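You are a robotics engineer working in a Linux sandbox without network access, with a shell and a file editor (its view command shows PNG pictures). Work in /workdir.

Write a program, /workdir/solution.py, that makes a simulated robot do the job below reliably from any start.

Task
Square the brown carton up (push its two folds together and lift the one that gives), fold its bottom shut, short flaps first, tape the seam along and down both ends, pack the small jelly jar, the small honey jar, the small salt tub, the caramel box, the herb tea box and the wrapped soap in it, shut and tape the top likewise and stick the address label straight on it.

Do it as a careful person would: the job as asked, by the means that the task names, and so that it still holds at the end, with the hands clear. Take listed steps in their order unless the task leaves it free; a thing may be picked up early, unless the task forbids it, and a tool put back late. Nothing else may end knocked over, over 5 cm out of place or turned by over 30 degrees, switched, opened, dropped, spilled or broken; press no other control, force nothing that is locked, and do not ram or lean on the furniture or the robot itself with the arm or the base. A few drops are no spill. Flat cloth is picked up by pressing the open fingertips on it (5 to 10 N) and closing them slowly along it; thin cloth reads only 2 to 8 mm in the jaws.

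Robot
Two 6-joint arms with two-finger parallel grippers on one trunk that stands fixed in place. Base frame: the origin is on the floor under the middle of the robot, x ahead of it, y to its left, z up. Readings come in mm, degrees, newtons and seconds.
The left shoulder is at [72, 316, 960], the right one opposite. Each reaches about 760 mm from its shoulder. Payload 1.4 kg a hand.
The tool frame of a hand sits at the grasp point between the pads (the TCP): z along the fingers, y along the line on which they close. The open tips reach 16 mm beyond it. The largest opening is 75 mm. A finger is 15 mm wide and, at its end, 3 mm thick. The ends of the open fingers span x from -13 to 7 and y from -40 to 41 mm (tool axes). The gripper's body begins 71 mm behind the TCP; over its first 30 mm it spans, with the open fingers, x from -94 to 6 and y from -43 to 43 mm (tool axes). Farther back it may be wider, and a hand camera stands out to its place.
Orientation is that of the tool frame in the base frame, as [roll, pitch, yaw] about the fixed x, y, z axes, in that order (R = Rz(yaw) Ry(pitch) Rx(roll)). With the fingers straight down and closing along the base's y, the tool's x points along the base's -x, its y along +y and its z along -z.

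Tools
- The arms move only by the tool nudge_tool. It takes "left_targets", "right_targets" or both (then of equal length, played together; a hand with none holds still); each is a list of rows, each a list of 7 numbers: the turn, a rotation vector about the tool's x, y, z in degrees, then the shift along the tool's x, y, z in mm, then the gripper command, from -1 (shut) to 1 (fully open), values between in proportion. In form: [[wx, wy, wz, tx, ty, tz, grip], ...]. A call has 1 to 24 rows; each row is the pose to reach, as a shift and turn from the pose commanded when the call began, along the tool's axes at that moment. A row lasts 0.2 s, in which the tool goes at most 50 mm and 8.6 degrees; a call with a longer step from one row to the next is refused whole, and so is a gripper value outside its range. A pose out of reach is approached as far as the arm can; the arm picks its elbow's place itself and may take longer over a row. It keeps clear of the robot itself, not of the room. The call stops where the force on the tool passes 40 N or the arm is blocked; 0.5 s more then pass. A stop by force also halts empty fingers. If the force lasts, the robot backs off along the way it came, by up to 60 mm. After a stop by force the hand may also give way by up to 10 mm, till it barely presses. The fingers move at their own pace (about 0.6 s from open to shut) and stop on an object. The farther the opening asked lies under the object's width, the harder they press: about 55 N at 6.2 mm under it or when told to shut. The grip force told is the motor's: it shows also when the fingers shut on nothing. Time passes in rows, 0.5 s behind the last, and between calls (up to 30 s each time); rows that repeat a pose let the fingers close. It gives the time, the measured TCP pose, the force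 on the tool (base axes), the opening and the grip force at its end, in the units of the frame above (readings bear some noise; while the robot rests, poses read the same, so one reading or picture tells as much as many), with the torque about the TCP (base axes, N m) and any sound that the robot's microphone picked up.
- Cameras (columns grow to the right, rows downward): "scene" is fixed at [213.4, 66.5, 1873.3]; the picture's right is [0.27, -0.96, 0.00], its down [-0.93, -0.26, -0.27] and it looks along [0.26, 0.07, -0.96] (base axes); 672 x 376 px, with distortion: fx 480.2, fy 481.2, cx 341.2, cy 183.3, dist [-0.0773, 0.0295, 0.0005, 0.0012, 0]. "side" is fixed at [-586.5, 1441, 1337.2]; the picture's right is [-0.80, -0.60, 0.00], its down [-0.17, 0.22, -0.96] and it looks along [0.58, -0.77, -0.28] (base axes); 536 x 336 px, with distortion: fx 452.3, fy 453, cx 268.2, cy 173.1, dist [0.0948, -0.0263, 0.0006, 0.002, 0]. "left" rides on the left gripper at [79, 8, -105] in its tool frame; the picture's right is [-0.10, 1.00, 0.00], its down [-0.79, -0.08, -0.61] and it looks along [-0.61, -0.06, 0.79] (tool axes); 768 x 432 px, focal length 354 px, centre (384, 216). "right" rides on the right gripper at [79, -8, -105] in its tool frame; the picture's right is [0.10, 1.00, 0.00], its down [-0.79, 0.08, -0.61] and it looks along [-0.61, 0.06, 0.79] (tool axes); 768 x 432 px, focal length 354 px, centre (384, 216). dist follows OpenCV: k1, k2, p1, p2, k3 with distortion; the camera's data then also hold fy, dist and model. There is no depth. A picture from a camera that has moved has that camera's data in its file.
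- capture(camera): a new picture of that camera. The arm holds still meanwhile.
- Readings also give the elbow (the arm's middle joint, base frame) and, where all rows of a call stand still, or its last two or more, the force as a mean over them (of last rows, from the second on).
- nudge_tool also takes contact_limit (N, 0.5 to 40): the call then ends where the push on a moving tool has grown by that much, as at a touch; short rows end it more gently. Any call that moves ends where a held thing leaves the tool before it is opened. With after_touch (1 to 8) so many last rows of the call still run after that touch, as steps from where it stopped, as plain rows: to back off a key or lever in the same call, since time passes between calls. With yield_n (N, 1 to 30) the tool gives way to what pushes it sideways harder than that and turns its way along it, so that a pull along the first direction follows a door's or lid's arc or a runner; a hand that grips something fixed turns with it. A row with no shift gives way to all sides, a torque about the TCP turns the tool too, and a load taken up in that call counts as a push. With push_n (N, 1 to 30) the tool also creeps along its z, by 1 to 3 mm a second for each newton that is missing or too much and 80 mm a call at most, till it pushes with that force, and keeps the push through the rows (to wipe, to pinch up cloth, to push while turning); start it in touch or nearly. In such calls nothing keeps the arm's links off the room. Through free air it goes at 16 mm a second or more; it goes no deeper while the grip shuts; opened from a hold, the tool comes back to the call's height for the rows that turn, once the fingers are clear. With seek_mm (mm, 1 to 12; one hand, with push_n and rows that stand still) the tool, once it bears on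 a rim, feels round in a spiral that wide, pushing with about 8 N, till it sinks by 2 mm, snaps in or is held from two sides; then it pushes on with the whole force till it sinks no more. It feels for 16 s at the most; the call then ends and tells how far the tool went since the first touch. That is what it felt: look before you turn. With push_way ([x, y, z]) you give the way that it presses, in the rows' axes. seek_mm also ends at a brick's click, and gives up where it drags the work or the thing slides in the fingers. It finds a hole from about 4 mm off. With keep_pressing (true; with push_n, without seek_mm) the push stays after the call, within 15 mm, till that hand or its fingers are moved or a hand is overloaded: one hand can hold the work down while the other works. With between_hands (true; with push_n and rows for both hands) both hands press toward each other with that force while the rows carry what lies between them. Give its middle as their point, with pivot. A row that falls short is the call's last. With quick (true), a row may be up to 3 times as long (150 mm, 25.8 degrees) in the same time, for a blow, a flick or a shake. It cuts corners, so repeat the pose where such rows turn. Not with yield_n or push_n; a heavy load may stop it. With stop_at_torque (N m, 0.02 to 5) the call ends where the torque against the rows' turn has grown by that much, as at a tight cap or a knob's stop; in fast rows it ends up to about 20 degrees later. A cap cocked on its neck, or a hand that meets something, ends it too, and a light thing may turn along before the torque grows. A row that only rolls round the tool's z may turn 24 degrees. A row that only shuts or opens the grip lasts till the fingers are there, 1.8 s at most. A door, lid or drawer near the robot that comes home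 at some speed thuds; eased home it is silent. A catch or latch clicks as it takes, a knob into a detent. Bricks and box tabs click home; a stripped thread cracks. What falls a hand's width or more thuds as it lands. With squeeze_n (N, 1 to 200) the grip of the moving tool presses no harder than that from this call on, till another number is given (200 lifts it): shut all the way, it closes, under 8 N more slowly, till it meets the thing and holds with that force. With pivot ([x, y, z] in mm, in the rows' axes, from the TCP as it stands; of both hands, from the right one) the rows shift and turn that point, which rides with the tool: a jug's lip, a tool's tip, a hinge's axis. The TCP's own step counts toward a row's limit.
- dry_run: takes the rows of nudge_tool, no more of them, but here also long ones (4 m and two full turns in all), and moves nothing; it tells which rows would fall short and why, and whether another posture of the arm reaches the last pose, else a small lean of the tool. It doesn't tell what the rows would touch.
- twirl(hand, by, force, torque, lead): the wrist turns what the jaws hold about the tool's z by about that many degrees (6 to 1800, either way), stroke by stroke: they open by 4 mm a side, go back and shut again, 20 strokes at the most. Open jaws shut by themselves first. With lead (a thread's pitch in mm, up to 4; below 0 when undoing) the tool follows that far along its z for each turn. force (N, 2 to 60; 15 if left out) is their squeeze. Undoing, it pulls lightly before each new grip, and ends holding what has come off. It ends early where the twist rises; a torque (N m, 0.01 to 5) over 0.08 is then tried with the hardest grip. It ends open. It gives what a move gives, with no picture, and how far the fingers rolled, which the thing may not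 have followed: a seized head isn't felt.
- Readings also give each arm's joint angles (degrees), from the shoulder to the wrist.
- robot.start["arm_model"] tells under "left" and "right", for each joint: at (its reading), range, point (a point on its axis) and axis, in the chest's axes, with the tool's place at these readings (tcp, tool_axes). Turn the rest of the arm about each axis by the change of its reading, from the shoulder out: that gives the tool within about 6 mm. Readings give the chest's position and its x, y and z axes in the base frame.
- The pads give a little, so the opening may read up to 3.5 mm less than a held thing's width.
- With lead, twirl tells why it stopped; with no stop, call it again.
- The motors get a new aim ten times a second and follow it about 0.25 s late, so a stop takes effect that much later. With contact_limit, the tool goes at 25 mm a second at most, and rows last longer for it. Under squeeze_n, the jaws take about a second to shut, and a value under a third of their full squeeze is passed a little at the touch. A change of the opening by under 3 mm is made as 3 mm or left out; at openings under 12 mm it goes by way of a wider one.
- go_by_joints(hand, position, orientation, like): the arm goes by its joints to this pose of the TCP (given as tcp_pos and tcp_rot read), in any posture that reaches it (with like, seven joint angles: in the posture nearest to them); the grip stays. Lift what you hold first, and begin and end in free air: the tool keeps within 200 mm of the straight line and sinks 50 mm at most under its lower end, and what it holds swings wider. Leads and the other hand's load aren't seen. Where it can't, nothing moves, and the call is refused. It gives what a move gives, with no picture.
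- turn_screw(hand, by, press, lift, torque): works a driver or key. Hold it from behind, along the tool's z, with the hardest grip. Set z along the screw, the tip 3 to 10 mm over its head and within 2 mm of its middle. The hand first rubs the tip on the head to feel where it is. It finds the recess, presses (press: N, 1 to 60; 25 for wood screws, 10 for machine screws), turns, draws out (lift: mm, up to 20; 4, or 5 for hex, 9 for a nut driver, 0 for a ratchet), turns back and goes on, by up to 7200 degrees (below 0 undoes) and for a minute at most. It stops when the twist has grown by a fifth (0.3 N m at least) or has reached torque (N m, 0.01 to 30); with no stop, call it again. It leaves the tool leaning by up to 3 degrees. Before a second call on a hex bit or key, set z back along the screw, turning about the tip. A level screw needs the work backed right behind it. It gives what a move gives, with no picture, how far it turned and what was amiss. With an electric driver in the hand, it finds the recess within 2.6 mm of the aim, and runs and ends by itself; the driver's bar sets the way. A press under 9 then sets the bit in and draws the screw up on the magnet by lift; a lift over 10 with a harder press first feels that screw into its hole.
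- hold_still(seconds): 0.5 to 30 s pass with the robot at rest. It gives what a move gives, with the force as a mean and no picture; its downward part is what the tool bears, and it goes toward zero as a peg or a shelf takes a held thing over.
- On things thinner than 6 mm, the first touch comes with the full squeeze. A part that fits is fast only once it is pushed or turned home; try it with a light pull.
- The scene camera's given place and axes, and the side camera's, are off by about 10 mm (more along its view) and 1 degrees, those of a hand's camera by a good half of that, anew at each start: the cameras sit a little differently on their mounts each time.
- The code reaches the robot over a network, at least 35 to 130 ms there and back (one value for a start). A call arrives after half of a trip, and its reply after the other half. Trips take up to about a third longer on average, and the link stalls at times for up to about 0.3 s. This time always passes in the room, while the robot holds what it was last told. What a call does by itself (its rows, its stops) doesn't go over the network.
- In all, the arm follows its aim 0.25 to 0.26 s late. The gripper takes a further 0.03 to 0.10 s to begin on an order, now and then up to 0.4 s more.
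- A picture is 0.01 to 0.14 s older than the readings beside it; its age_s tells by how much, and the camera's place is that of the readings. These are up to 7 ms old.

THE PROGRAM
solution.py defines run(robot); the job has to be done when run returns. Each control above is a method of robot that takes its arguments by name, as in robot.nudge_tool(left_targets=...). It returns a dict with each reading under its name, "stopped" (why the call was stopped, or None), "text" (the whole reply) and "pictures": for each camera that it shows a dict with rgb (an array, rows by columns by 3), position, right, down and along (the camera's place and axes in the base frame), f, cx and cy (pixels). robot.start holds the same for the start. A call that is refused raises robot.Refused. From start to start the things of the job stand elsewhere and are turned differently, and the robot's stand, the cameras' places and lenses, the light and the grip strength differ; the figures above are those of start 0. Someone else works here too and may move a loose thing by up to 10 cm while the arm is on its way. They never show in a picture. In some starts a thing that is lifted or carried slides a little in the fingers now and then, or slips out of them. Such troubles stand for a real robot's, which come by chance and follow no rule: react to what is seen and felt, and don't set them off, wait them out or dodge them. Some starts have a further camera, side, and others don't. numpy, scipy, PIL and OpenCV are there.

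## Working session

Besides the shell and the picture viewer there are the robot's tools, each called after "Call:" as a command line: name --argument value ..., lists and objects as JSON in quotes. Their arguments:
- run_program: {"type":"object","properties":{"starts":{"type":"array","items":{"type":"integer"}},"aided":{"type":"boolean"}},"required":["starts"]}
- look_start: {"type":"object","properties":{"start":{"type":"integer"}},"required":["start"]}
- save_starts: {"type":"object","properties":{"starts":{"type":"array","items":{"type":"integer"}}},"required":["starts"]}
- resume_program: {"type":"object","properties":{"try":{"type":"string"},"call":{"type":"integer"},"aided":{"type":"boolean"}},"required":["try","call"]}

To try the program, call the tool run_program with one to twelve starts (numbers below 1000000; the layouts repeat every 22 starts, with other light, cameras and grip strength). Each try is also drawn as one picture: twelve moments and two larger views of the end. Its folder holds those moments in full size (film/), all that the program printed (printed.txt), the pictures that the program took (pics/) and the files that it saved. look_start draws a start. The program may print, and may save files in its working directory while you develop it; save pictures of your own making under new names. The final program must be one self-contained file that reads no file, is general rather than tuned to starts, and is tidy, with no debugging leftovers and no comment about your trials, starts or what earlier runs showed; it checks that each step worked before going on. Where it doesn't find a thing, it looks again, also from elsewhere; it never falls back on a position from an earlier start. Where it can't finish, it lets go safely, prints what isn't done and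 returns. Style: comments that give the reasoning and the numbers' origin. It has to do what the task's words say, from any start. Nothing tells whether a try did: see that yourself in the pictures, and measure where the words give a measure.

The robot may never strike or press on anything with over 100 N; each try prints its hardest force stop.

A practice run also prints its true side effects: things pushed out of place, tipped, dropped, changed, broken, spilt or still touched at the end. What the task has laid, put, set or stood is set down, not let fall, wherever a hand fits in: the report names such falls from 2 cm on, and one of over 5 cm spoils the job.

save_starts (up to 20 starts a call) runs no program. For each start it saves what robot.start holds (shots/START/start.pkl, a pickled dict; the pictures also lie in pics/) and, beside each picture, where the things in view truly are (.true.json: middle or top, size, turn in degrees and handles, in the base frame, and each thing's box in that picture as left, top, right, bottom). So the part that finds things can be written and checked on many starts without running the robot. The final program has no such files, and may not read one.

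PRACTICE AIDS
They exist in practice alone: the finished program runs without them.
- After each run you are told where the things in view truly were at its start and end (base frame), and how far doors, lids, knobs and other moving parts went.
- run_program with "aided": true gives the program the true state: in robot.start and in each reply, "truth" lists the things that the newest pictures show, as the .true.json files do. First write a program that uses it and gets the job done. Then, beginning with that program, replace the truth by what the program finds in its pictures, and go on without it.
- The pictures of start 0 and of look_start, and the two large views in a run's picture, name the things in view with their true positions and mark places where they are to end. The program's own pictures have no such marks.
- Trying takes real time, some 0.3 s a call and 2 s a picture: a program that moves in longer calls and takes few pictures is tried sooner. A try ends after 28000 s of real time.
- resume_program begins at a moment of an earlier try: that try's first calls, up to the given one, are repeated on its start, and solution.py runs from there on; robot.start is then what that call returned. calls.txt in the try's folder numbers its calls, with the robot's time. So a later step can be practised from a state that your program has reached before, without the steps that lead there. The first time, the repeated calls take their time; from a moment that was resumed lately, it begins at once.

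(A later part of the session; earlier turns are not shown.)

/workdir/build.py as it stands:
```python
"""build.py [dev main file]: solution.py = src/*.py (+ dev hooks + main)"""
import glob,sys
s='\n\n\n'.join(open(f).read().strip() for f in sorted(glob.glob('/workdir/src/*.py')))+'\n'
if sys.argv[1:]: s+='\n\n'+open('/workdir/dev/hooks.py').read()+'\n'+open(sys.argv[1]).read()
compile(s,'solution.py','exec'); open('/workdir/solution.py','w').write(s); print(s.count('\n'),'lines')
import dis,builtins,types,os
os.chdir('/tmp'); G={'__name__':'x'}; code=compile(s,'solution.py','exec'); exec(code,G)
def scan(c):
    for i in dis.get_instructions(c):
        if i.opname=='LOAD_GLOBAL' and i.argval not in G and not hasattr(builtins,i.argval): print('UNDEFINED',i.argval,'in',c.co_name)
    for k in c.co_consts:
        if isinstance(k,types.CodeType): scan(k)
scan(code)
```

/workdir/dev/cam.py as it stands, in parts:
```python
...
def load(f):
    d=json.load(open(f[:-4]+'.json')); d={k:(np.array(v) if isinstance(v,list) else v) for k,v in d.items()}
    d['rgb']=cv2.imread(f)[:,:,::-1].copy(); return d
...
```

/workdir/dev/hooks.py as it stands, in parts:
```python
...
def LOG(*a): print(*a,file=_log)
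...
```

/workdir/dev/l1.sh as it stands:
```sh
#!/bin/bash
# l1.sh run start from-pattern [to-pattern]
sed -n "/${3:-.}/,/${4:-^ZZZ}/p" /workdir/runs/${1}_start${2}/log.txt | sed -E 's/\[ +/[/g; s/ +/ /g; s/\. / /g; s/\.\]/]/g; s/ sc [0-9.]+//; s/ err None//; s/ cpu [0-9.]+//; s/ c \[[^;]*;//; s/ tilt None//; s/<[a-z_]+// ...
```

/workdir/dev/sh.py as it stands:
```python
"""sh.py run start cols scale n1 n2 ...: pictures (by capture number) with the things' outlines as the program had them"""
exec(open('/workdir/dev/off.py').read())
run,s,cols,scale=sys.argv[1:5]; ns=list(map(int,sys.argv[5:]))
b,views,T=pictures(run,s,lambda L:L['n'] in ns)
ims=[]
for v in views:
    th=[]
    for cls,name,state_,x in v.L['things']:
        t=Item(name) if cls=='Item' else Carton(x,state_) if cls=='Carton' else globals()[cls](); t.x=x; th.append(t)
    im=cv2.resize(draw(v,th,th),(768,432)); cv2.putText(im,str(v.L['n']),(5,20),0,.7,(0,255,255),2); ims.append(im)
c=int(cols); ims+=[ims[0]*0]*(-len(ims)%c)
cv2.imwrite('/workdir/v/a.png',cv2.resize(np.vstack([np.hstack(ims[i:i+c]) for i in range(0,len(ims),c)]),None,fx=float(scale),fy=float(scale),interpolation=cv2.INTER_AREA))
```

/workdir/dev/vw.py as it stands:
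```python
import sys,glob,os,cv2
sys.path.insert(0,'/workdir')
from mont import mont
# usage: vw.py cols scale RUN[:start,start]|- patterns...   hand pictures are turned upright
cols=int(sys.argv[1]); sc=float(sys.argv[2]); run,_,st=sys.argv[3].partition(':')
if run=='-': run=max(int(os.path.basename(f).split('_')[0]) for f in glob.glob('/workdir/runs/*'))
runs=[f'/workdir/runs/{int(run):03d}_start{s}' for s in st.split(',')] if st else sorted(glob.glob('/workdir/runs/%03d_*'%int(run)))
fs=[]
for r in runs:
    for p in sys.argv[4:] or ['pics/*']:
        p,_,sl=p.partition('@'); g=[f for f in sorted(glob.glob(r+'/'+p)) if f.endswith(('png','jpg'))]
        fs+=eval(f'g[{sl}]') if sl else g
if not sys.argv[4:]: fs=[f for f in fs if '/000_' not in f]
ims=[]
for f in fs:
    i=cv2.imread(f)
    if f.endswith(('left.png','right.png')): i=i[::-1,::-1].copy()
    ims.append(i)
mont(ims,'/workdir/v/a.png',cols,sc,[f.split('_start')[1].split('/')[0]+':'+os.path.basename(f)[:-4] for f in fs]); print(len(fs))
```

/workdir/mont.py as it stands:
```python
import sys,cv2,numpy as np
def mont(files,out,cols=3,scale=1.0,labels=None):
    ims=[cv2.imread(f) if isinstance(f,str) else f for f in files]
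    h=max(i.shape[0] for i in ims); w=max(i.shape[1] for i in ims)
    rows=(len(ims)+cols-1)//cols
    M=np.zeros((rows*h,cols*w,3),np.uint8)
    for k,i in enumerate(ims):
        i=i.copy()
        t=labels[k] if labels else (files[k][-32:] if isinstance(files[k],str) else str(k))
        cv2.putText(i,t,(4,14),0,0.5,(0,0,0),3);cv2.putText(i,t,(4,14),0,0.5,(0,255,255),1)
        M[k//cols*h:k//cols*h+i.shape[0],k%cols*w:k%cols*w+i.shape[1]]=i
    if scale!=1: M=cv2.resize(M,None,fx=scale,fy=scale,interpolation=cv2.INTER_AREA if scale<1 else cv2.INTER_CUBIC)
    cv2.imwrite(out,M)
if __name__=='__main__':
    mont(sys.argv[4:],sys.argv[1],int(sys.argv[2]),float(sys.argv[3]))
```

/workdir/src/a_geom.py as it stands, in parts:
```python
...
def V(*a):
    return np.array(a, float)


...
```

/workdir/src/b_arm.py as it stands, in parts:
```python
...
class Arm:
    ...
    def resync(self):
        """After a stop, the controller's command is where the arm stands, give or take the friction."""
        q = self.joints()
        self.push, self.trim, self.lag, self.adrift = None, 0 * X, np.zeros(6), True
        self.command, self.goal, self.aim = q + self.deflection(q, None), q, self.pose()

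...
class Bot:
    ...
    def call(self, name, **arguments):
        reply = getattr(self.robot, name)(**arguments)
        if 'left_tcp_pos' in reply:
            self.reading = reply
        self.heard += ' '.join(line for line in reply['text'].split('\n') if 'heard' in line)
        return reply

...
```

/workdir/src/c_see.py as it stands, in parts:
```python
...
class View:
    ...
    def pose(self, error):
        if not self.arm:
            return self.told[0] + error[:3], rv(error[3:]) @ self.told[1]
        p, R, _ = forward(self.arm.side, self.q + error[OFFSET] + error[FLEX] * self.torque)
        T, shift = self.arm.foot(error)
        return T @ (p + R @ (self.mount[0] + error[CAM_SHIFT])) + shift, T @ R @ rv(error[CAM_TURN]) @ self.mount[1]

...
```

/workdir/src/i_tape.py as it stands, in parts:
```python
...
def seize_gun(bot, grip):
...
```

```bash
cd /workdir; cat src/i_tape.py
```

```text
# =====================================================================================
# Taping. The gun's axes: u from the handle to the roller, v toward the blade, w up as it lies.
# =====================================================================================
# The hand takes the handle from above with its camera toward the roller, leaning 20 degrees to clear the roll.
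GUN_GRIP, GUN_GRIP_AT = frame(V(sind(20), 0, -cosd(20)), -Y), V(45, 0, -6)
ROLLER = V(235, -33, 0)
ROLLER_IN_HAND = (ROLLER - GUN_GRIP_AT) @ GUN_GRIP


def gun_axes(a, angle):
    """The gun upright, to be drawn along -a, with its handle `angle` over the level."""
    u, v = a * cosd(angle) - Z * sind(angle), a * sind(angle) + Z * cosd(angle)
    return np.c_[u, v, np.cross(u, v)]


def gun_hand(carton, along, over, angle):
    """The hand's pose with the roller's middle so far along the seam and so high over the top."""
    a = toward(carton.x[2])
    R = gun_axes(a, angle) @ GUN_GRIP
    return carton.top + a * along + Z * over - R @ ROLLER_IN_HAND, R


def gun_grip(x, grip=(GUN_GRIP_AT, GUN_GRIP)):
    """The hand's pose on the gun as it lies at x."""
    return local(x, grip[0] + Z * Gun.AXIS), rot(Z, x[2]) @ grip[1]


def seize_gun(bot, grip):
    R, gun = bot.right, bot.gun
    for _ in range(4):
        p, A = gun_grip(gun.x, grip)
        bot.go(R, p + Z * 90, R.reaching(A, p + Z * 90), 1)
        if follow(bot, gun, None, R) > 20:
            continue
        p, A = gun_grip(gun.x, grip)
        if R.reach(p, A)[1] < -3:
            return False
        bot.play({R: R.plan([(p + Z * 35, A), (p + Z * 12,), (p,)], step=20)})
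        if R.pose()[0][2] < p[2] + 8:
            bot.play({R: R.plan([(None, None, -1)], rows=6)}, squeeze_n=200)
            if 18 < R.gap < 28:
                balls = V(*[(u, 0, 0, 15) for u in (-50, -25, 0, 25, 50)], *[(*V(133, 25, 0) + c, 28) for c in ring(30, 0, 6)],
                          (235, -33, -16, 14), (235, -33, 16, 14), (195, -15, 0, 26), (90, -20, -24, 18), (140, -28, -24, 14))
                R.held = np.c_[(balls[:, :3] - grip[0]) @ grip[1], balls[:, 3]]
                R.load = 4.3, (V(105, 10, 0) - grip[0]) @ grip[1]
                bot.move(R, p + Z * 45, step=15)
                if R.gap > 18:
                    bot.things.remove(gun)
                    bot.gun_home = gun.x.copy() if bot.gun_home is None else bot.gun_home
                    return True
                R.load = R.held = None
        bot.play({R: R.plan([(None, None, 1), (p + Z * 45,)])})
    raise Failed('the tape gun could not be picked up')


def lay_gun(bot, x, grip):
    R, (p, A) = bot.right, gun_grip(x, grip)
    if norm(R.aim[0] - p) > 150:
        bot.go(R, p + Z * 100, R.reaching(A, p + Z * 100))
    bot.play({R: R.plan([(p + Z * 40, A), (p + Z * 15,), (p + Z * 2,)], step=20)})
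    R.load = R.held = None
    bot.move(R, p, rows=2)
    bot.move(R, grip=1)
    bot.play({R: R.plan([(p + Z * 40,), (p + Z * 90, R.reaching(A, p + Z * 90))], step=25)})
    bot.gun.x = x
    bot.things.append(bot.gun)


def rate_gun(bot, xs, grip):
    """The merit of these places of the gun for a grip: the hand's room and reach."""
    ps, As = (V(*part) for part in zip(*[gun_grip(x, grip) for x in xs]))
    return bot.rate(bot.right, ps[:, None] + V(0 * Z, 45 * Z), As[:, None], 75, bot.obstacles(bot.gun), room=10)


def shift_gun(bot, goal):
    """Moves the gun with the camera toward the handle's end. That grip is of no use for taping, but reaches farther."""
    grips = [(V(u, 0, -6), frame(V(sind(lean), 0, -cosd(lean)), Y)) for u in (42, 20, 0) for lean in (20, 30, 40)]
    for _ in range(3):
        grip = max(grips, key=lambda g: rate_gun(bot, (bot.gun.x, goal), g).min() + 0.1 * g[0][0])
        clear_for(bot, bot.right, [gun_grip(x, grip) for x in (bot.gun.x, goal)])
        if seize_gun(bot, grip):
            return lay_gun(bot, goal, grip)
    raise Failed('the tape gun is out of reach')


def gun_rim(x):
    return local(x, np.r_[grid((-55, 0, 55), (-12, 12), [30]), ring(55, 30) + V(133, 22, 0), grid([245], (-45, 0), [30])])


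def make_gun_handy(bot):
    """Moves the gun if it crowds the carton's places, or if the wrist's roll doesn't allow the taping grip on it."""
    gun, zone = bot.gun, [block(local(x, 0 * X), (125, 95, 99), rot(Z, x[2])) for x in bot.places.values()]
    if distance(gun_rim(gun.x), zone).min() > 10 and min(bot.right.reach(p + Z * rise, A)[1] for p, A in [gun_grip(gun.x)]
                                                         for rise in (0, 45)) > 2:
        return
    xs = gun.x + grid(np.arange(-140, 61, 10), np.arange(-165, 61, 15), np.arange(-15, 46, 5))
    rims = V(*map(gun_rim, xs))
    room = np.minimum(distance(rims, bot.obstacles(gun)).min(1), distance(rims, zone).min(1) - 15)
    merit = np.minimum(rate_gun(bot, xs, (GUN_GRIP_AT, GUN_GRIP)), 17) * 3 + 2 * np.minimum(room, 15) \
        - 0.05 * norm((xs - gun.x) * V(1, 1, 3))
    shift_gun(bot, xs[merit.argmax()])


def return_gun(bot):
    """Sees that the gun lies where it was first taken from, well within 5 cm and 30 degrees. The parcel makes way."""
    gun, carton, home, ends = bot.gun, bot.carton, Gun(bot.gun_home), V((0, 0, 0), (120, 0, 0))
    for _ in range(3 * (home.x is not None)):
        watch(bot, bot.right)
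        follow(bot, gun, None, bot.right)
        if norm(local(gun.x, ends) - local(home.x, ends)).max() < 25:
            return
        if min(distance(corners(part), home.blocks()).min() for part in carton.blocks()) < 12 \
                or distance(gun_rim(home.x), carton.blocks()).min() < 12:
            if not bot.shut:
                break
            xs = carton.x[:3] + grid(np.arange(-105, 31, 15), np.arange(0, 181, 15), [0])
            room = rate_room(xs, rim(114, 79, 30), home.blocks() + bot.obstacles(carton, gun)[1:], 35)
            room -= 0.1 * norm(xs - carton.x[:3]) + np.maximum(0, bot.edge + 140 - xs[:, 0])
            shift_parcel(bot, xs[room.argmax()], 20)
        shift_gun(bot, home.x)


def take_gun(bot):
    for _ in range(3):
        make_gun_handy(bot)
        clear_for(bot, bot.right, [gun_grip(bot.gun.x)])
        if seize_gun(bot, (GUN_GRIP_AT, GUN_GRIP)):
            return lift(bot, bot.right, height=60)
    raise Failed('the tape gun is out of reach')


def put_gun(bot):
    lay_gun(bot, bot.gun.x, (GUN_GRIP_AT, GUN_GRIP))


def beside_gun(bot, spots, Rs, gap, force, strokes):
    """Of all these places for the left fingertips and tool axes, the pair that leaves the gun most room.

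    strokes: the gun's poses with their pushes. The controller minds the arms as commanded, that is, bent by their pushes.
    """
    L, R = bot.arms
    a = toward(bot.carton.x[2])
    qs = [R.reach(*gun_hand(bot.carton, *pose))[0] for pose, _ in strokes]
    bent = [arm_balls(1, q + R.deflection(q, (a * push[0] + Z * push[1], ROLLER_IN_HAND)), 24) for q, (_, push) in zip(qs, strokes)]
    spots, Rs = np.repeat(spots, len(Rs), 0), np.tile(Rs, (len(spots), 1, 1))
    merit = bot.rate(L, (spots - Rs @ TIP)[:, None] + V(0 * Z, 40 * Z), Rs[:, None], gap, bot.obstacles(bot.carton),
                     other=[np.concatenate(part) for part in zip(*map(R.balls, qs))])
    merit += -20 * Rs[:, 2, 2] - 6 * np.arange(len(spots)) / len(spots)

    def apart(i):
        q = L.reach(spots[i] - Rs[i] @ TIP, Rs[i])[0]
        middles, radii = arm_balls(-1, q + L.deflection(q, (-force * Z, TIP)), gap)
        return min((norm(middles[:, None] - m) - radii[:, None] - r).min() for m, r in bent)

    best = max(merit.argsort()[-60:], key=lambda i: merit[i] + min(apart(i), 45))
    LOG('beside', merit[best], apart(best), spots[best], Rs[best][:, 2])
    return spots[best], Rs[best]


def hold_shut(bot):
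    """The left fingertips press one long flap each down, near the near end, and come together as the flaps sink."""
    L, carton = bot.left, bot.carton
    az = carton.x[2]
    Rs = V(*[frame(toward(az + skew) * sind(lean) - Z * cosd(lean), toward(az + skew + 90))
             for skew in (0, -15, 15, -30) for lean in (20, 30, 40, 50)])
    spot, A = beside_gun(bot, carton.top - toward(az) * V([60], [75]), Rs, 50, 20,
                         (((END - 16, 12, 80), (0, -11)), ((45, 12, 85), (0, -11))))
    bot.go(L, spot + Z * 70, A, 1, point=TIP)
    bot.play({L: L.plan([(spot + Z * height, None, opening(gap), -Z * force) for height, gap, force in
                         ((40, 75, 2), (28, 72, 7), (18, 65, 10), (10, 55, 13), (3, 48, 16), (0, 44, 20))], TIP, rows=2)})
    carton.expect(left=90, right=90, far=90, near=90)
    if L.at(TIP)[2] > spot[2] + 10:
        raise Failed('the long flaps do not lie flat')


def roller(bot):
    """Where the roller's middle is: along the seam, to its left, and over the top."""
    return (bot.right.at(ROLLER_IN_HAND) - bot.carton.top) @ rot(Z, bot.carton.x[2])


def swing(bot, *poses):
    """Takes the roller through free air by way of these poses: along the seam, over the top, the handle's angle."""
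    L, R = bot.arms
    plans = {R: R.plan([(p + A @ ROLLER_IN_HAND, A, None, 0 * X) for pose in poses for p, A in [gun_hand(bot.carton, *pose)]],
                       ROLLER_IN_HAND, step=15)}
    bot.play({**plans, L: L.plan([(None, None, None, Z * L.pushing[2])], TIP, rows=2)})
    if R.adrift:
        bot.anchor(R)


def guide(bot, pose, push):
    """Takes the roller to a pose with a push (along the seam, up). Tells how far it is off."""
    L, R, a = bot.left, bot.right, toward(bot.carton.x[2])
    p, A = gun_hand(bot.carton, *pose)

    def answer(force):  # the left hand takes most of the level push, which would tip the carton
        return L.plan([(None, None, None, Z * L.pushing[2] - 0.7 * force * LEVEL)], TIP, rows=2)

    bot.creep(R, [(p + A @ ROLLER_IN_HAND, A, None, a * push[0] + Z * push[1])], ROLLER_IN_HAND,
              answer if L.pushing[2] < -5 else None, most=np.hypot(norm(push), 4.5), rows=2, rolling=True, slack=4)
    if R.adrift:  # a stop also ends the left hand's hold
        swing(bot, pose - 25 * push / (norm(push) + 1e-6))
        raise Failed('the tape gun was blocked')
    return norm(roller(bot) - V(pose[0], 0, pose[1]))


def roll(bot, path, push, cut=0):
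    """Lands the roller on a face, presses it along a path of poses and lifts it off. Tells how much deeper the face lay.

    On so soft an arm one newton throws the roller 15 mm, so it touches before it pushes, and rounds no edge while it does.
    With `cut`, the handle is tilted on by so much at the end, which sets the blade on the tape.
    """
    path, inward, full, bot.heard = V(*path), np.r_[unit(V(*push)), 0], norm(V(*push)), ''
    poses = [pose for old, new in zip(path, path[1:]) for pose in
             np.linspace(old, new, 2 + int(norm((new - old) * V(1, 1, 2)) / 21))[1:]]
    poses += [path[-1] + Z * cut * share for share in (0.5, 1) if cut]

    def depth():
        return (roller(bot)[::2] - path[0, :2]) @ inward[:2]

    for strength, skip in ((1, 0), (1.15, 7), (1.3, 14)):  # a roller that lands on an edge doesn't roll
        first = path[0] + (path[1] - path[0]) * skip / norm((path[1] - path[0])[:2])
        guide(bot, first - inward * 14, 0 * X)
        for deeper, force in ((6, 0.3), (6, 0.3), (5, 0.5), (0, 0.2 * full), (0, 0.55 * full)):
            guide(bot, first + inward * (depth() + deeper), inward * force)
        for pose in [first] + poses:
            for _ in range(3):  # where it lags, the push along its way grows; where it sinks, it has left the face
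                face = np.clip(depth(), -25, 20)
                error = guide(bot, pose + inward * face, inward * full * strength)
                if error < 11 or depth() > 22:
                    break
            if error > 22 or depth() > 22:
                break
        rolled = (error <= 22 and depth() <= 22 or pose is poses[-1]) and 'rip' in bot.heard
        if rolled and not cut:  # the face is felt best under a light touch, which bends nothing
            guide(bot, pose + inward * face, inward * 0.5)
            face = np.clip(depth(), -14, 14)
        swing(bot, pose + inward * face, pose + inward * (min(face, 0) - 10))
        if rolled:
            return face
        swing(bot, pose - inward * 25, path[0] - inward * 25)
    raise Failed('the tape did not take')


def brace(bot):
    """The left hand presses on the top, clear of the gun, so that the carton stands the push on its near wall."""
    L, carton = bot.left, bot.carton
    _, a, n, _ = carton.placed(carton.x)
    Rs = V(*[leaning(tilt, carton.x[2] + az, carton.x[2] + camera) for tilt in (20, 30, 40) for az in (-80, -60, -40, -20, 0)
             for camera in range(90, 271, 30)])
    spot, A = beside_gun(bot, carton.top + grid((0, 10), (20, 0, 40), [0]) @ V(n, a, Z), Rs, 0, 18,
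                         (((-END, -16, 38), (0, 0)), ((-END, -16, 38), (10, 0)), ((-END, DOWN, 60), (0, 0))))
    bot.go(L, spot + Z * 35, A, -1, point=TIP)
    bot.play({L: L.plan([(spot, None, None, -2 * Z), (None, None, None, -18 * Z)], TIP, rows=3)})


END = LONG / 2 + CARD + 12  # the roller's middle when it bears on an end wall
DOWN = -58  # the tape is to go 50 mm down each end


def tape(bot):
    """Draws one strip up the far wall, along the seam and down the near wall, and cuts it there.

    Tape comes off the roll, with a rip, only where the roller presses: with 11 N on the springy flaps, 8 N on a wall.
    It is drawn round an edge if the roller skips no more than about 45 mm there.
    """
    L, R, carton = bot.left, bot.right, bot.carton
    hold_shut(bot)
    bot.go(R, *gun_hand(carton, END + 20, 25, 65))
    swing(bot, (END + 18, -30, 80), (END + 18, DOWN, 96))
    carton.x[:2] -= toward(carton.x[2])[:2] * roll(bot, ((END, DOWN, 96), (END, -10, 90)), (-8, 0))
    gt(bot)
    swing(bot, (END + 8, 20, 86), (END - 12, 28, 84))
    sunk = Y * roll(bot, ((92, 12, 82), (56, 12, 82)), (0, -11))
    lift(bot, L, height=50)
    rest(bot, L)
    sunk += Y * roll(bot, V((58, 12, 78), (0, 12, 65), (-50, 12, 52), (-99, 12, 45)) - sunk, (0, -11))
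    gt(bot)
    swing(bot, *V((-END + 4, 23, 42), (-END - 14, 14, 40), (-END - 14, -13, 38)) - sunk)
    brace(bot)
    roll(bot, V((-END, -13, 38), (-END, DOWN, 38)) - sunk, (9, 0), cut=22)
    gt(bot)
    swing(bot, (-END - 32, DOWN + 10, 52))


def warmth(warm, green, bright):
    return np.clip(warm, 0, 1)


def peek(bot):
    """A picture of the far wall, which faces away from all cameras but one that the right hand holds out."""
    R, carton = bot.right, bot.carton
    _, a, n, _ = carton.placed(carton.x)
    Rs = V(*[tool(ahead, aside, spin) for ahead in (10, 25, 40) for aside in (0, 20, 40) for spin in (60, 80, 100)])
    ps = carton.top + grid((130, 170, 210), (-190, -150, -110), (40, 90)) @ V(a, n, Z)
    ps, Rs = np.repeat(ps, len(Rs), 0), np.tile(Rs, (len(ps), 1, 1))
    sight = unit(carton.top + a * LONG / 2 - Z * 30 - ps - Rs @ V(79, -8, -105))
    # The fingers hide the lower half of the picture, so the wall is to lie near this ray, which is in its upper half.
    aim = np.degrees(np.arccos((sight * (Rs @ unit(V(-0.42, 0, 0.91)))).sum(1)))
    best = (bot.rate(R, ps[:, None], Rs[:, None], 75, bot.obstacles(), 25, False) - 60 * sight @ a - np.maximum(aim - 10, 0)).argmax()
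    bot.go(R, ps[best], Rs[best], 1)
    return bot.look(R)


def bare(bot):
    """The number of places on the seam and on the end walls that show no tape.

    Tape is at least 0.1 warmer than the card beside it, in any light. Half of that will do, in any one view.
    """
    carton, views = bot.carton, [peek(bot)]
    watch(bot, *bot.arms)
    follow(bot, carton, None, *bot.arms)
    views += [bot.look(camera) for camera in (None, *bot.arms)]
    turn, count = rot(Z, carton.x[2]), 0
    places = [(X * along, Z) for along in range(-90, 91, 20)]
    places += [(X * end * (LONG / 2 + CARD) - Z * down, X * end) for end in (1, -1) for down in (18, 34)]
    log = []
    for place, normal in places:
        points, contrasts = carton.top + (place + grid([0], np.arange(-60, 61, 4), [0])) @ turn.T, [0]
        for view in views:
            values, seen = view.sample(view.map(warmth), points)
            if (seen[:19].all() or seen[12:].all()) and unit(view.eye - points[15]) @ turn @ normal > 0.15:
                contrasts.append((np.median(values[12:19]) - np.percentile(values[seen], 20)) / FULL)
        count += max(contrasts) < 0.05
        log.append(int(100 * max(contrasts)))
    LOG('   tape', *log)
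    return count


def seal(bot, place):
    """Tapes the folded flaps, with another strip if the first has left gaps."""
    L, R = bot.arms
    for _ in range(3):
        shove(bot, place)
        take_gun(bot)
        follow(bot, bot.carton, None, L)
        try:
            tape(bot)
        except Failed as trouble:
            LOG('   ! taping:', trouble)
        lift(bot, L, height=50)
        rest(bot, L)
        put_gun(bot)
        recognise(bot, bot.carton, Carton(np.r_[bot.carton.x[:4], 88, 88, 51, 51], bot.carton.state))
        if not bare(bot):
            bot.shut = bot.carton.state == 'upright'
            return
    raise Failed('the tape does not cover the seam and its ends')
```

```bash
cd /workdir; export OMP_NUM_THREADS=1; dev/l1.sh 102 0 "^#35[0-9]" "CKPT turn" | cut -c1-170 | head -70;  grep -n "held thing" runs/102_start0/log.txt | cut -c1-300; python3 dev/vw.py 3 0.65 102:0 'pics/*@-200:' >/dev/null; python3 - <<'E'
import pickle
print([(L['n'],L['cam']) for L in pickle.load(open('/workdir/runs/102_start0/pics.pkl','rb')) if 315<L['n']<412])
E
```

```text
#351 seize_gun | r [596 -351 730] e[3 -2 3] f[-0.3 0.2 0.1] g74
#352 seize_gun | r [595 -351 728] e[2 -2 1] f[-0.1 0.2 -0.1] g22
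#353 seize_gun | r [592 -351 769] e[-1 -1 -3] f[-1.1 -0.5 2.2] g22
#354 lift | r [591 -351 829] e[-2 -1 -3] f[-1.5 -0.4 2.2] g22
 saw carton [485 -56 -31 87 82 89 81 75] moved 5 sup 0.78/221 cin [480, -48, 891] yaw -31.0; fb=90 lb=90 rb=90 lw=88 rw=88
beside 52.13300807568878 67.19261832969838 [433.2 -24.5 899 ] [0.4 -0.3 -0.9]
#357 go | l [430 -25 967] e[-3 -1 -2] f[0.1 -0.1 -0.2] g75
#358 hold_shut | l [415 -17 901] e[-17 7 2] f[3.8 -2.1 -26.6] g44
 ! 360 stopped in row 18 (right hand): the held thing left the tool; the commanded pose is now the measured one heard: thud stopped in row 18 (right hand): the held thing
#360 go | r [623 -205 1204] e[0 0 0] f[-0 0 0] g0
 dq [1.8 -2.9 2.6 -4.8 -0 6 ]
#361 go | r [573 -83 1119] e[-6 4 10] f[1.3 0.2 -1.6] g0
 anchored [0.9 -2.8 -0.3 -13 -0 -3 ] 500
 r 363 [161 15 -23] e [17 15 35] p [0 0 0] L [-72 -4 14]
 r 364 [145 6 -40] e [5 6 18] p [-0 -0 -3] L [-72 -3 14]
 r 365 [144 1 -54] e [5 1 4] p [-0 -1 -4] L [-72 -3 14]
 r 366 [142 -0 -56] e [4 -0 2] p [-0 -0 -4] L [-72 -3 14]
 r 367 [138 -2 -64] e [1 -2 -6] p [-0 -0 -4] L [-72 -3 14]
 r 368 [120 -3 -61] e [-18 -3 -3] p [-2 -0 -4] L [-73 -3 14]
 r 369 [53 -7 -59] e [-67 -7 -1] p [-4 -0 -4] L [-59 -5 16]
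 r 370 [-22 -14 -43] e [-128 -14 15] p [-8 1 -4] L [-45 -7 23]
 r 371 [153 19 -23] e [17 19 35] p [0 0 0] L [-64 -5 15]
 r 372 [168 18 -23] e [17 18 35] p [0 0 0] L [-64 -5 15]
 r 373 [146 2 -48] e [6 2 3] p [-0 -1 -3] L [-65 -4 15]
 r 374 [146 1 -50] e [6 1 1] p [-0 -1 -3] L [-65 -4 15]
 r 375 [144 -0 -49] e [4 -0 2] p [-0 -1 -3] L [-65 -4 15]
 r 376 [141 -2 -52] e [2 -2 -1] p [-0 -1 -3] L [-66 -4 15]
 r 377 [127 -3 -44] e [-14 -3 7] p [-2 -1 -3] L [-66 -3 14]
 r 378 [59 -10 -54] e [-68 -10 -3] p [-4 -0 -4] L [-61 -4 16]
 r 379 [-43 -20 -32] e [-149 -20 19] p [-9 1 -4] L [-39 -8 28]
 r 380 [154 19 -16] e [18 19 35] p [0 0 0] L [-67 -4 15]
 r 381 [168 18 -23] e [17 18 35] p [0 0 0] L [-67 -4 15]
 r 382 [146 3 -42] e [6 3 2] p [-0 -1 -3] L [-68 -2 14]
 r 383 [146 1 -43] e [6 1 1] p [-0 -1 -3] L [-68 -2 14]
 r 384 [147 1 -43] e [6 1 1] p [-0 -1 -3] L [-68 -2 14]
 r 385 [146 -1 -39] e [5 -1 5] p [-0 -1 -3] L [-68 -2 14]
 r 386 [135 -3 -39] e [-12 -3 5] p [-2 -1 -3] L [-69 -2 14]
 r 387 [65 -9 -49] e [-70 -9 -5] p [-4 -0 -4] L [-62 -3 16]
 r 388 [-67 -28 -20] e [-173 -28 24] p [-10 1 -4] L [-35 -8 28]
 r 389 [153 18 -12] e [17 18 32] p [0 0 0] L [-66 -4 15]
 r 390 [168 18 -22] e [17 18 36] p [0 0 0] L [-66 -4 14]
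 ! taping: the tape did not take
#391 lift | l [441 -36 1054] e[5 -10 101] f[7.1 -4.8 -18.5] g44
 dq [-27.2 -13.1 16.9 -29.2 -38.6 -9.3]
#392 go | l [265 308 962] e[17 -19 -14] f[-11.3 9.1 -0.1] g44
 dq [-0.5 -2.9 -2 -0.8 -9.1 -0.4]
#394 go | r [604 -343 856] e[10 6 29] f[1.2 -0 -7.4] g0
#395 lay_gun | r [607 -346 755] e[13 3 26] f[1.4 0.3 -7.9] g0 CLEAR-6
#396 lay_gun | r [604 -350 748] e[10 0 21] f[1 0.5 -5 ] g0
#397 lay_gun | r [602 -351 745] e[8 -1 18] f[1 0.7 -4.6] g75
#398 lay_gun | r [593 -349 815] e[0 0 -2] f[-0.2 -0.7 0.5] g75
 dq [-21.7 -19 17.7 -31.8 -28.8 1.2]
#399 go | l [317 219 1004] e[8 -12 14] f[0.9 2.9 -19 ] g74
#400 go | r [307 -233 987] e[0 0 1] f[0.2 -0.2 -1.3] g75
 recognise on flaps [0.76] [485 -48 -32 88 83 90 87 86]
#404 go | r [569 -217 929] e[-1 2 1] f[-0.7 -0.7 2.2] g75
#406 go | r [306 -232 988] e[-1 1 1] f[0.4 -0.1 -0.7] g75
 saw carton [485 -48 -32 88 83 90 80 83] moved 0 sup 0.78/370 cin [480, -46, 891] yaw -32.0; bb=90 fb=90 lb=90 rb=90 ft=-1 lw=88 rw=88
 tape 22 22 21 21 22 20 20 20 21 22 26 25 28 26
CKPT turn call 412 t 568
341:   ! 360 stopped in row 18 (right hand): the held thing left the tool; the commanded pose is now the measured one heard: thud stopped in row 18 (right hand): the held thing left the tool; the commanded pose is now the measured one
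[(325, 'scene'), (326, 'left'), (327, 'right'), (329, 'right'), (331, 'scene'), (332, 'left'), (333, 'right'), (334, 'scene'), (335, 'left'), (336, 'right'), (345, 'scene'), (346, 'left'), (347, 'right'), (349, 'scene'), (350, 'right'), (355, 'scene'), (356, 'left'), (401, 'scene'), (402, 'left'), (403, 'right'), (405, 'right'), (407, 'scene'), (408, 'left'), (409, 'right'), (410, 'scene'), (411, 'left')]
```

```bash
cd /workdir; export OMP_NUM_THREADS=1; ls runs/102_start0 | head -30; python3 - <<'E'
import pickle
for s in (0,):
  last=None
  for L in pickle.load(open(f'/workdir/runs/102_start{s}/pics.pkl','rb')):
    for t in L['r']['truth']:
        if t['name']=='red tape gun':
            k=(t['centre'],t['yaw'],t['tilt'],t['foot_top_z'],t['handles'])
            if k!=last: print(s,L['n'],k)
            last=k
E
dev/l1.sh 102 11 "CKPT seal2" | cut -c1-150 | head -60; python3 dev/sh.py 102 0 3 0.6 334 401 403 405 407 409
```

```text
calls.txt
ck_fold.key
ck_fold.pkl
ck_long.key
ck_long.pkl
ck_open.key
ck_open.pkl
ck_seal.key
ck_seal.pkl
ck_stand.key
ck_stand.pkl
ck_survey.key
ck_survey.pkl
ck_turn.key
ck_turn.pkl
film
film.png
log.txt
pics
pics.pkl
printed.txt
solution.py
0 6 ([599.0, -241.0, 749.0], 45.0, 0, [720.0, 778.0], [[545.0, -319.0, 749.0]])
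0 51 ([604.0, -293.0, 749.0], 56.0, 0, [720.0, 778.0], [[566.0, -380.0, 749.0]])
0 240 ([603.0, -293.0, 857.0], 58.0, 0, [827.0, 886.0], [[569.0, -381.0, 857.0]])
0 260 ([629.0, -130.0, 1036.0], 38.0, 95, [878.0, 1193.0], [[606.0, -127.0, 1128.0]])
0 296 ([326.0, 42.0, 1057.0], -23.0, 93, [905.0, 1210.0], [[253.0, 75.0, 1110.0]])
0 313 ([313.0, 47.0, 994.0], -21.0, 94, [828.0, 1160.0], [[256.0, 72.0, 1066.0]])
0 329 ([606.0, -296.0, 749.0], 59.0, 0, [720.0, 778.0], [[572.0, -385.0, 749.0]])
0 355 ([603.0, -295.0, 851.0], 60.0, 0, [821.0, 881.0], [[571.0, -385.0, 852.0]])
CKPT seal2 call 626 t 834
 dq [-1.8 -2.9 1.8 -0.7 -1 0.7]
#627 go | r [595 -432 835] e[-1 -2 12] f[1 0.6 -2 ] g75
 saw tape gun [585 -441 53] moved 3 sup 0.77/113 err [-2.9 -1.1 0.4] 
#630 seize_gun | r [594 -434 746] e[2 -3 13] f[1.9 0.6 -3.6] g75
#631 seize_gun | r [594 -434 787] e[1 -3 9] f[0.7 0.1 -0.9] g75
#632 go | r [593 -433 830] e[0 -2 7] f[0.3 0.2 -0.9] g75
 saw tape gun [586 -441 53] moved 1 sup 0.80/119 err [-2.4 -0.6 0.4] 
#635 seize_gun | r [595 -433 749] e[2 -2 16] f[1 0.8 -4.2] g75
#636 seize_gun | r [593 -433 782] e[0 -2 4] f[0.6 0 -1.1] g75
#637 go | r [594 -434 833] e[0 -3 10] f[0.9 0.6 -1.5] g75
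 saw tape gun [585 -441 53] moved 0 sup 0.81/120 err [-2.6 -1 0.4] 
#640 seize_gun | r [596 -434 747] e[2 -3 14] f[1.3 0.8 -3.8] g75
#641 seize_gun | r [592 -433 781] e[-1 -2 3] f[0.3 -0 -0.7] g75
#642 go | r [593 -434 830] e[-1 -3 7] f[0.4 0.4 -1 ] g75
 saw tape gun [586 -441 53] moved 0 sup 0.80/118 err [-2.4 -0.7 0.4] 
#645 seize_gun | r [596 -433 748] e[2 -3 15] f[1.2 0.8 -3.9] g75
#646 seize_gun | r [595 -433 786] e[1 -2 8] f[0 0.1 -1 ] g75
FAILED seal2 the tape gun could not be picked up
```

View /workdir/v/a.png

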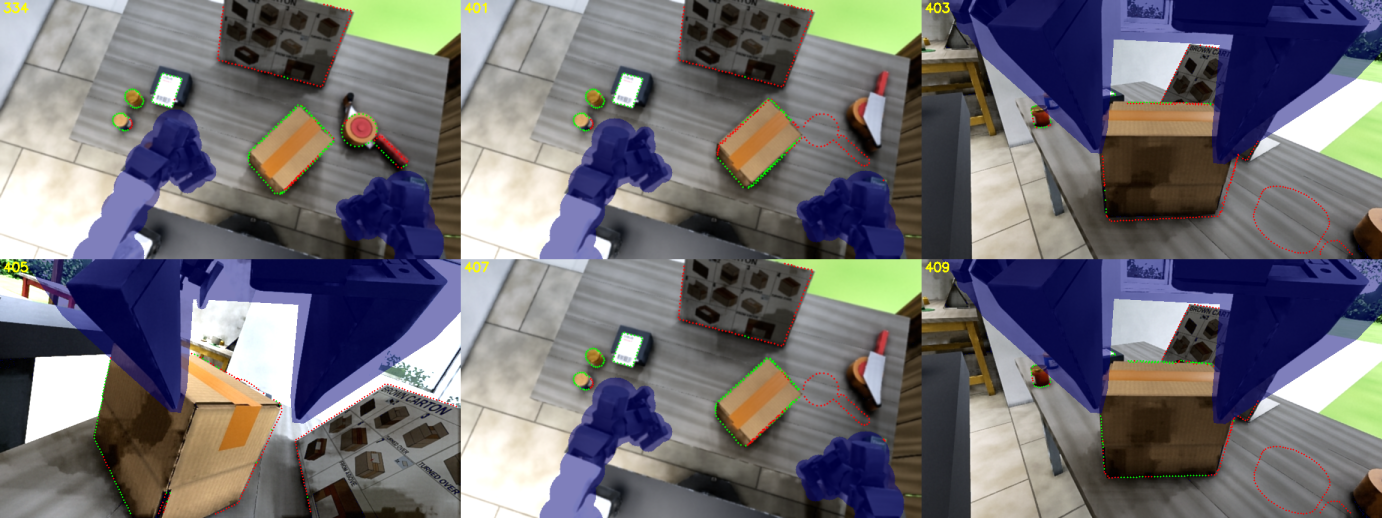

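```bash
cd /workdir; grep -l "left the tool" runs/*/log.txt | while read f; do grep -A1 "left the tool" $f | sed -E 's/ +/ /g; s/stopped in (row [0-9]+) \(([a-z]+) hand\): the held thing left the tool; the commanded pose is now the measured one/\1 \2/g' | cut -c1-90 | tr '\n' ' ' | cut -c1-400 | sed "s|^|$(echo $f | cut -d/ -f2) |"; echo; done | grep -v '^$' | tail -40; grep -c "seize_gun.*g2[0-9]" runs/*/log.txt | awk -F: '{s+=$2} END {print s/2, "gun pickups"}'; sed -n '358,362p' runs/102_start0/calls.txt | cut -c1-300
```

```text
094_start4  ! 38 row 4 right row 4 right #38 t66 take<set_aside | r [ 316 -232 836] e[0 0 0] f[-0. 0. -0.] g10 --  ! 45 row 4 right row 4 right #45 t76 take<set_aside | r [ 321 -232 838] e[0 0 0] f[ 0. 0. -0.] g21 
096_start5  ! 54 row 4 right row 4 right #54 t95 take<set_aside | r [ 321 -277 837] e[0 0 0] f[ 0. -0. 0.] g35 
102_start0  ! 360 row 18 right heard: thud row 18 right #360 t497 go<tape | r [ 623 -205 1204] e[0 0 0] f[-0. 0. 0.] g0 
102_start11  ! 588 row 8 left row 8 left #588 t798 twist_left<fold_short | l [474 53 828] e[0 0 0] f[0. 0. 0.] g4 
102_start4  ! 44 row 4 right row 4 right #44 t74 take<set_aside | r [ 316 -233 836] e[0 0 0] f[ 0. -0. 0.] g10 
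55 gun pickups
358 486.6 s nudge_tool
359 492.2 s nudge_tool
360 496.9 s nudge_tool
361 498.7 s nudge_tool
362 499.5 s go_by_joints
```

```bash
cd /workdir; cat src/f_carry.py; dev/l1.sh 102 11 "CKPT turn" "CKPT seal2" | grep -E "^ !|dq|anchored|CKPT|gun" | cut -c1-160;  dev/l1.sh 102 11 "CKPT seal " "CKPT turn" | grep -E "gun" | cut -c1-160; grep places runs/102_start11/log.txt
```

```text
# =====================================================================================
# Carrying the goods
# =====================================================================================
PINCH = V(-3, 0, 6)  # the middle of what the pads touch in a shallow grip
DEPTH = 15.0  # how far under a thing's top that point goes


def grips(item):
    """Tool axes that close level on the item: from all sides, leaning about the closing line."""
    headings = np.arange(0, 360, 15) if item.round else item.x[2] + np.arange(0, 360, 90)
    return np.array([tool(lean, yaw=h) for h in headings for lean in (0, -10, 10, -20, 20, 30, 40, 50)])


def rate_grips(bot, arm, item, Rs, p):
    """The merit of coming down with these tool axes on the item as it would stand at p."""
    tcps = (p + Z * (item.size[2] - DEPTH) - Rs @ PINCH)[:, None] + V(0 * Z, 65 * Z)
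    merit = bot.rate(arm, tcps, Rs[:, None], 75, bot.obstacles(item), 8, False, weight=3)
    return merit + 12 * (-Rs[:, 2, 2] - 1)


def width_in(item, R):
    return item.size[1] if item.round else abs(R[:, 1] @ rot(Z, item.x[2])) @ item.size


def take(bot, arm, item, choose):
    """Picks the item up with the tool axes that choose() gives for it as it stands."""
    for _ in range(4):
        R, yaw = choose(), item.x[2]
        bot.go(arm, item.p + Z * (item.size[2] + 55), R, 1, point=PINCH)
        if follow(bot, item, arm) > 25 or not item.round and abs(wrap(item.x[2] - yaw, 90)) > 20:
            continue
        R = R if item.round else rot(Z, wrap(item.x[2] - yaw, 90)) @ R
        p, width = item.p + Z * (item.size[2] - DEPTH), width_in(item, R)
        bot.play({arm: arm.plan([(p + Z * 40, R), (p + Z * 15,), (p,)], PINCH, step=20)})
        if arm.at(PINCH)[2] < p[2] + 8:  # otherwise a finger stands on something
            # Thin cartons are spoilt by a hard grip; glass is heavier and takes more.
            bot.play({arm: arm.plan([(None, None, -1)])}, squeeze_n=25 if item.round else 12)
            if abs(arm.gap - width + 1) < 6:
                arm.load = item.weight, PINCH + R.T @ Z * (DEPTH - item.size[2] / 2)
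                arm.held, item.grasp = V((*(PINCH + R.T @ Z * (27 + DEPTH - item.size[2])), 27)), (R, item.x[2])
                bot.move(arm, p + Z * 80, point=PINCH, step=25)
                if arm.gap > width - 8:
                    bot.things.remove(item)
                    item.holder = arm
                    return
                arm.load = arm.held = None
        bot.play({arm: arm.plan([(None, None, 1), (p + Z * 80,)], PINCH)})
    raise Failed(f'the {item.name} could not be picked up')


def put(bot, arm, item, p, R, rise=70):
    """Sets the held item down at p with the tool at R. If it slips out on the way, it is looked for."""
    width, grip = width_in(item, item.grasp[0]), p + Z * (item.size[2] - DEPTH)
    bot.go(arm, grip + Z * rise, R, point=PINCH)
    if arm.gap > width - 8:
        bot.play({arm: arm.plan([(grip + Z * 15,)], PINCH, step=25) + arm.plan([(grip,)], PINCH, rows=1)})
    held = arm.gap > width - 8
    arm.load = arm.held = item.holder = None
    bot.play({arm: arm.plan([(None, None, opening(min(75, width + 12)))])}, squeeze_n=200)
    bot.move(arm, grip + Z * rise, point=PINCH, step=25)
    item.x = V(p[0], p[1], item.grasp[1] + heading(R @ item.grasp[0].T @ X))
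    bot.things.append(item)
    if not held:
        look_for(bot, item, [], [arm])


def hand_for(bot, item):
    return bot.left if item.round else bot.right


def easiest(bot, items):
    """Of these items the one that leaves the hand most room, or a neighbour that has to go first."""
    def merit(item):
        return rate_grips(bot, hand_for(bot, item), item, grips(item), item.p).max()

    best = max(items, key=merit)
    if merit(best) > 12:
        return best
    return max([item for item in bot.items if item in bot.things and norm(item.p - best.p) < 110], key=merit)


def free_spot(bot, item, zone):
    """A place outside the zone where the upright hand reaches the item well."""
    spots = grid(np.arange(max(bot.edge + 60, 290), 620, 15), np.arange(bot.fence + 85, 660, 15), [TABLE])
    out = norm((spots - base(hand_for(bot, item).side)) * LEVEL)
    room, zone = distance(spots + Z * 30, bot.obstacles(item)), zone + hand_zone(bot.right, [gun_grip(bot.gun.x)])
    merit = np.minimum(room, 85) + np.minimum(distance(spots, zone) - 40, 0) * 3 - 0.02 * norm(spots - item.p) \
        - np.maximum(out - 450, 0) * 0.5 - np.maximum(270 - out, 0)
    return spots[merit.argmax()]


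def best_turn(bot, arm, item, R, spot):
    """The merit of setting the item down there from this grip, and the tool axes that do it best."""
    turns = np.arange(-90, 91, 15)
    Rs = rv(turns[:, None] * Z) @ R
    merit = rate_grips(bot, arm, item, Rs, spot) - 0.02 * abs(turns)
    return merit.max(), Rs[merit.argmax()]


def put_aside(bot, arm, zone):
    item = next(item for item in bot.items if item.holder is arm)
    spot = free_spot(bot, item, zone)
    put(bot, arm, item, spot, best_turn(bot, arm, item, item.grasp[0], spot)[1])


def set_aside(bot, item, zone):
    arm, spot = hand_for(bot, item), free_spot(bot, item, zone)

    def choose():
        Rs = grips(item)
        merit = rate_grips(bot, arm, item, Rs, item.p)
        return Rs[max(merit.argsort()[-10:], key=lambda i: merit[i] + best_turn(bot, arm, item, Rs[i], spot)[0])]

    take(bot, arm, item, choose)
    put_aside(bot, arm, zone)


def hand_zone(arm, poses):
    """Where goods would be in the way of the open hand at these poses."""
    return [block(middle * LEVEL + Z * TABLE, (radius, radius, 99)) for pose in poses
            for middle, radius in zip(*arm.balls(arm.reach(*pose)[0], 75)) if middle[2] - radius < TABLE + 70]


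def clear_for(bot, arm, poses):
    zone = hand_zone(arm, poses)
    for item in bot.items:
        if zone and item in bot.things and distance(item.p, zone) < 28:
            set_aside(bot, item, zone + standing_zone(bot))
CKPT turn call 349 t 454
CKPT pack call 440 t 578
CKPT slide call 524 t 736
CKPT fold2 call 542 t 754
 dq [-0.2 1.7 -4.2 3.7 -0.2 -0.1]
 ! 588 stopped in row 8 (left hand): the held thing left the tool; the commanded pose is now the measured one stopped in row 8 (left hand): the held thing left 
CKPT long2 call 591 t 800
 dq [1.1 0.9 -1.1 2.8 0.3 -0.5]
 anchored [0.1 0.9 -1 0.3 -0 -0.1] 820
CKPT seal2 call 626 t 834
 saw tape gun [588 -440 52] moved 7 sup 0.85/180 err [-3.4 -2.8 0.4] 
#247 seize_gun | r [616 -402 728] e[-1 0 1] f[-0.2 0 -0.4] g75
#248 seize_gun | r [617 -403 727] e[0 -1 0] f[-0.3 0.1 -0.5] g22
#249 seize_gun | r [614 -402 768] e[-3 0 -4] f[-1.9 -0.2 2 ] g22
 roller [139 -1 -8] f [0 -0 -0] gun ('true', [140.0, 4.0, -9.0], 92) bb=90 fb=90 lb=90 rb=90
 roller [-101 -2 17] f [-0 -1 1] gun ('true', [-100.0, 1.0, 16.0], 90) [464, -37, 891] yaw -32.0; bb=90 fb=90 lb=90 b
 roller [-142 3 -51] f [-1 -2 3] gun ('true', [-144.0, 2.0, -53.0], 91) [463, -39, 891] yaw -32.0; bb=90 fb=90 lb=90 rb=90 
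#332 lay_gun | r [616 -404 732] e[-1 -2 3] f[0.5 0.6 -1.8] g22 CLEAR-5
#333 lay_gun | r [614 -406 727] e[-3 -3 0] f[1.7 0.7 -2.1] g22
#334 lay_gun | r [614 -406 726] e[-3 -4 -1] f[1.6 0.7 -1.9] g75
#335 lay_gun | r [613 -402 805] e[-5 0 -12] f[-0.8 -0.4 1.9] g75
places [480. -65. -98.] [480. -45. -32.] [460. -45. -32.] [500. -55. -32.] [500. -55. -32.] [460.   5. -32.] [ 583. -435.   51.] [ 585.5 -420.    36. ]
```

```bash
cd /workdir; cat > dev/x2.py <<'E'
def run(robot):
    bot=Bot(robot); load(bot,'/workdir/runs/102_start0/ck_seal.pkl'); R=bot.right
    for a in bot.arms: a.resync()
    def show():
        for c in ('scene','right'):
            r=bot.call('capture',camera=c)
            for t in r['truth']:
                if 'gun' in t['name']:
                    p,A=R.pose(); LOG(round(r['clock'],1),c,p.round(),R.gap,((V(*t['centre'])-p)@A).round(),((V(*t['handles'][0])-p)@A).round(),t['tilt'],t['foot_top_z'])
    show()
    for i in range(3):
        bot.call('hold_still',seconds=3); show()
E
python3 build.py dev/x2.py
```

```text
2984 lines
```

Call:
resume_program --try "102_start0" --call 359 --aided true

```text
start 0: the program crashed; ended at 492 s after 1 calls; force stops 0; side effects: parcel back bottom is still touched; parcel front bottom is still touched; parcel gun is still touched; picture: runs/104_start0/film.png
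truly, at the start (base frame, mm): brown carton middle [485.0, 175.0, 722.0], turned -90.0 degrees; small jelly jar middle [340.0, 425.0, 751.0], turned -107.0 degrees; brown carton inside top [440.0, 175.0, 798.0], turned -90.0 degrees; small honey jar middle [504.0, 555.0, 751.0], turned -140.0 degrees; small salt tub middle [410.0, 564.0, 750.0], turned 30.0 degrees; caramel box middle [331.0, -255.0, 750.0], turned 83.0 degrees; herb tea box middle [400.0, -237.0, 752.0], turned -87.0 degrees; wrapped soap middle [400.0, -404.0, 737.0], turned -46.0 degrees; address label middle [555.0, 435.0, 795.0], turned -90.0 degrees; brown carton back bottom flap middle [396.0, 25.0, 731.0], turned to 0.0 degrees (shut 90.0, open 0.0); brown carton back wall middle [485.0, 25.0, 731.0], turned to 178.0 degrees (shut 90.0, open 0.0); brown carton front bottom flap middle [396.0, 175.0, 722.0], turned to 0.0 degrees (shut 90.0, open 0.0); brown carton left bottom flap middle [400.0, 210.0, 728.0], turned to 0.0 degrees (shut 90.0, open 0.0); brown carton back top flap middle [574.0, 25.0, 731.0], turned to 0.0 degrees (shut 90.0, open 0.0); brown carton left wall middle [485.0, 210.0, 728.0], turned to 2.0 degrees (shut 90.0, open 0.0); brown carton front top flap middle [574.0, 175.0, 722.0], turned to 0.0 degrees (shut 90.0, open 0.0)
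truly, at the end (base frame, mm): brown carton middle [442.0, -112.0, 846.0], turned -31.0 degrees; small jelly jar middle [340.0, 425.0, 751.0], turned -107.0 degrees; brown carton inside top [482.0, -47.0, 891.0], turned -31.0 degrees; small honey jar middle [504.0, 555.0, 751.0], turned -140.0 degrees; small salt tub middle [410.0, 564.0, 750.0], turned 30.0 degrees; caramel box middle [358.0, -470.0, 750.0], turned 83.0 degrees; herb tea box middle [469.0, -469.0, 752.0], turned -86.0 degrees; wrapped soap middle [400.0, -404.0, 737.0], turned -46.0 degrees; address label middle [555.0, 435.0, 795.0], turned -90.0 degrees; brown carton left bottom flap middle [420.0, -11.0, 893.0], turned to 90.0 degrees (shut 90.0, open 0.0); brown carton left wall middle [389.0, 10.0, 846.0], turned to 87.7 degrees (shut 90.0, open 0.0); red tape gun middle [569.0, -253.0, 989.0], turned 126.0 degrees; brown carton front bottom flap middle [462.0, -80.0, 897.0], turned to 90.3 degrees (shut 90.0, open 0.0); brown carton back bottom flap middle [507.0, -17.0, 897.0], turned to 90.3 degrees (shut 90.0, open 0.0); brown carton back wall middle [526.0, 16.0, 846.0], turned to 92.4 degrees (shut 90.0, open 0.0); brown carton left top flap middle [389.0, 10.0, 761.0], turned to 1.2 degrees (shut 90.0, open 0.0)
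truly, parts that move: brown carton back bottom flap turns from 90 (shut) to 0 (open) degrees: 0 at the start, -0.6 to 90.3 on the way, 90.3 at the end; brown carton back wall turns from 90 (shut) to 0 (open) degrees: 178 at the start, 45 to 178 on the way, 92.4 at the end; brown carton front bottom flap turns from 90 (shut) to 0 (open) degrees: 0 at the start, 0 to 90.3 on the way, 90.3 at the end; brown carton left bottom flap turns from 90 (shut) to 0 (open) degrees: 0 at the start, -4.4 to 128.3 on the way, 90 at the end; brown carton back top flap turns from 90 (shut) to 0 (open) degrees: 0 at the start, -1.7 to 3.3 on the way, 0.6 at the end; brown carton left wall turns from 90 (shut) to 0 (open) degrees: 2 at the start, 2 to 135 on the way, 87.7 at the end; brown carton front top flap turns from 90 (shut) to 0 (open) degrees: 0 at the start, -2.7 to 2 on the way, -0.3 at the end; brown carton left top flap turns from 90 (shut) to 0 (open) degrees: 0 at the start, 0 to 1.6 on the way, 1.2 at the end
Traceback (most recent call last):
  File "solution.py", line 2982, in run
    show()
    ~~~~^^
  File "solution.py", line 2981, in show
    p,A=R.pose(); LOG(round(r['clock'],1),c,p.round(),R.gap,((V(*t['centre'])-p)@A).round(),((V(*t['handles'][0])-p)@A).round(),t['tilt'],t['foot_top_z'])
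                            ~^^^^^^^^^
KeyError: 'clock'
```

```bash
cd /workdir; cat runs/104_start0/log.txt | cut -c1-200; python3 dev/vw.py 2 0.8 104 'pics/*@-8:-6' 'pics/*@-2:'
```

```text
1
```

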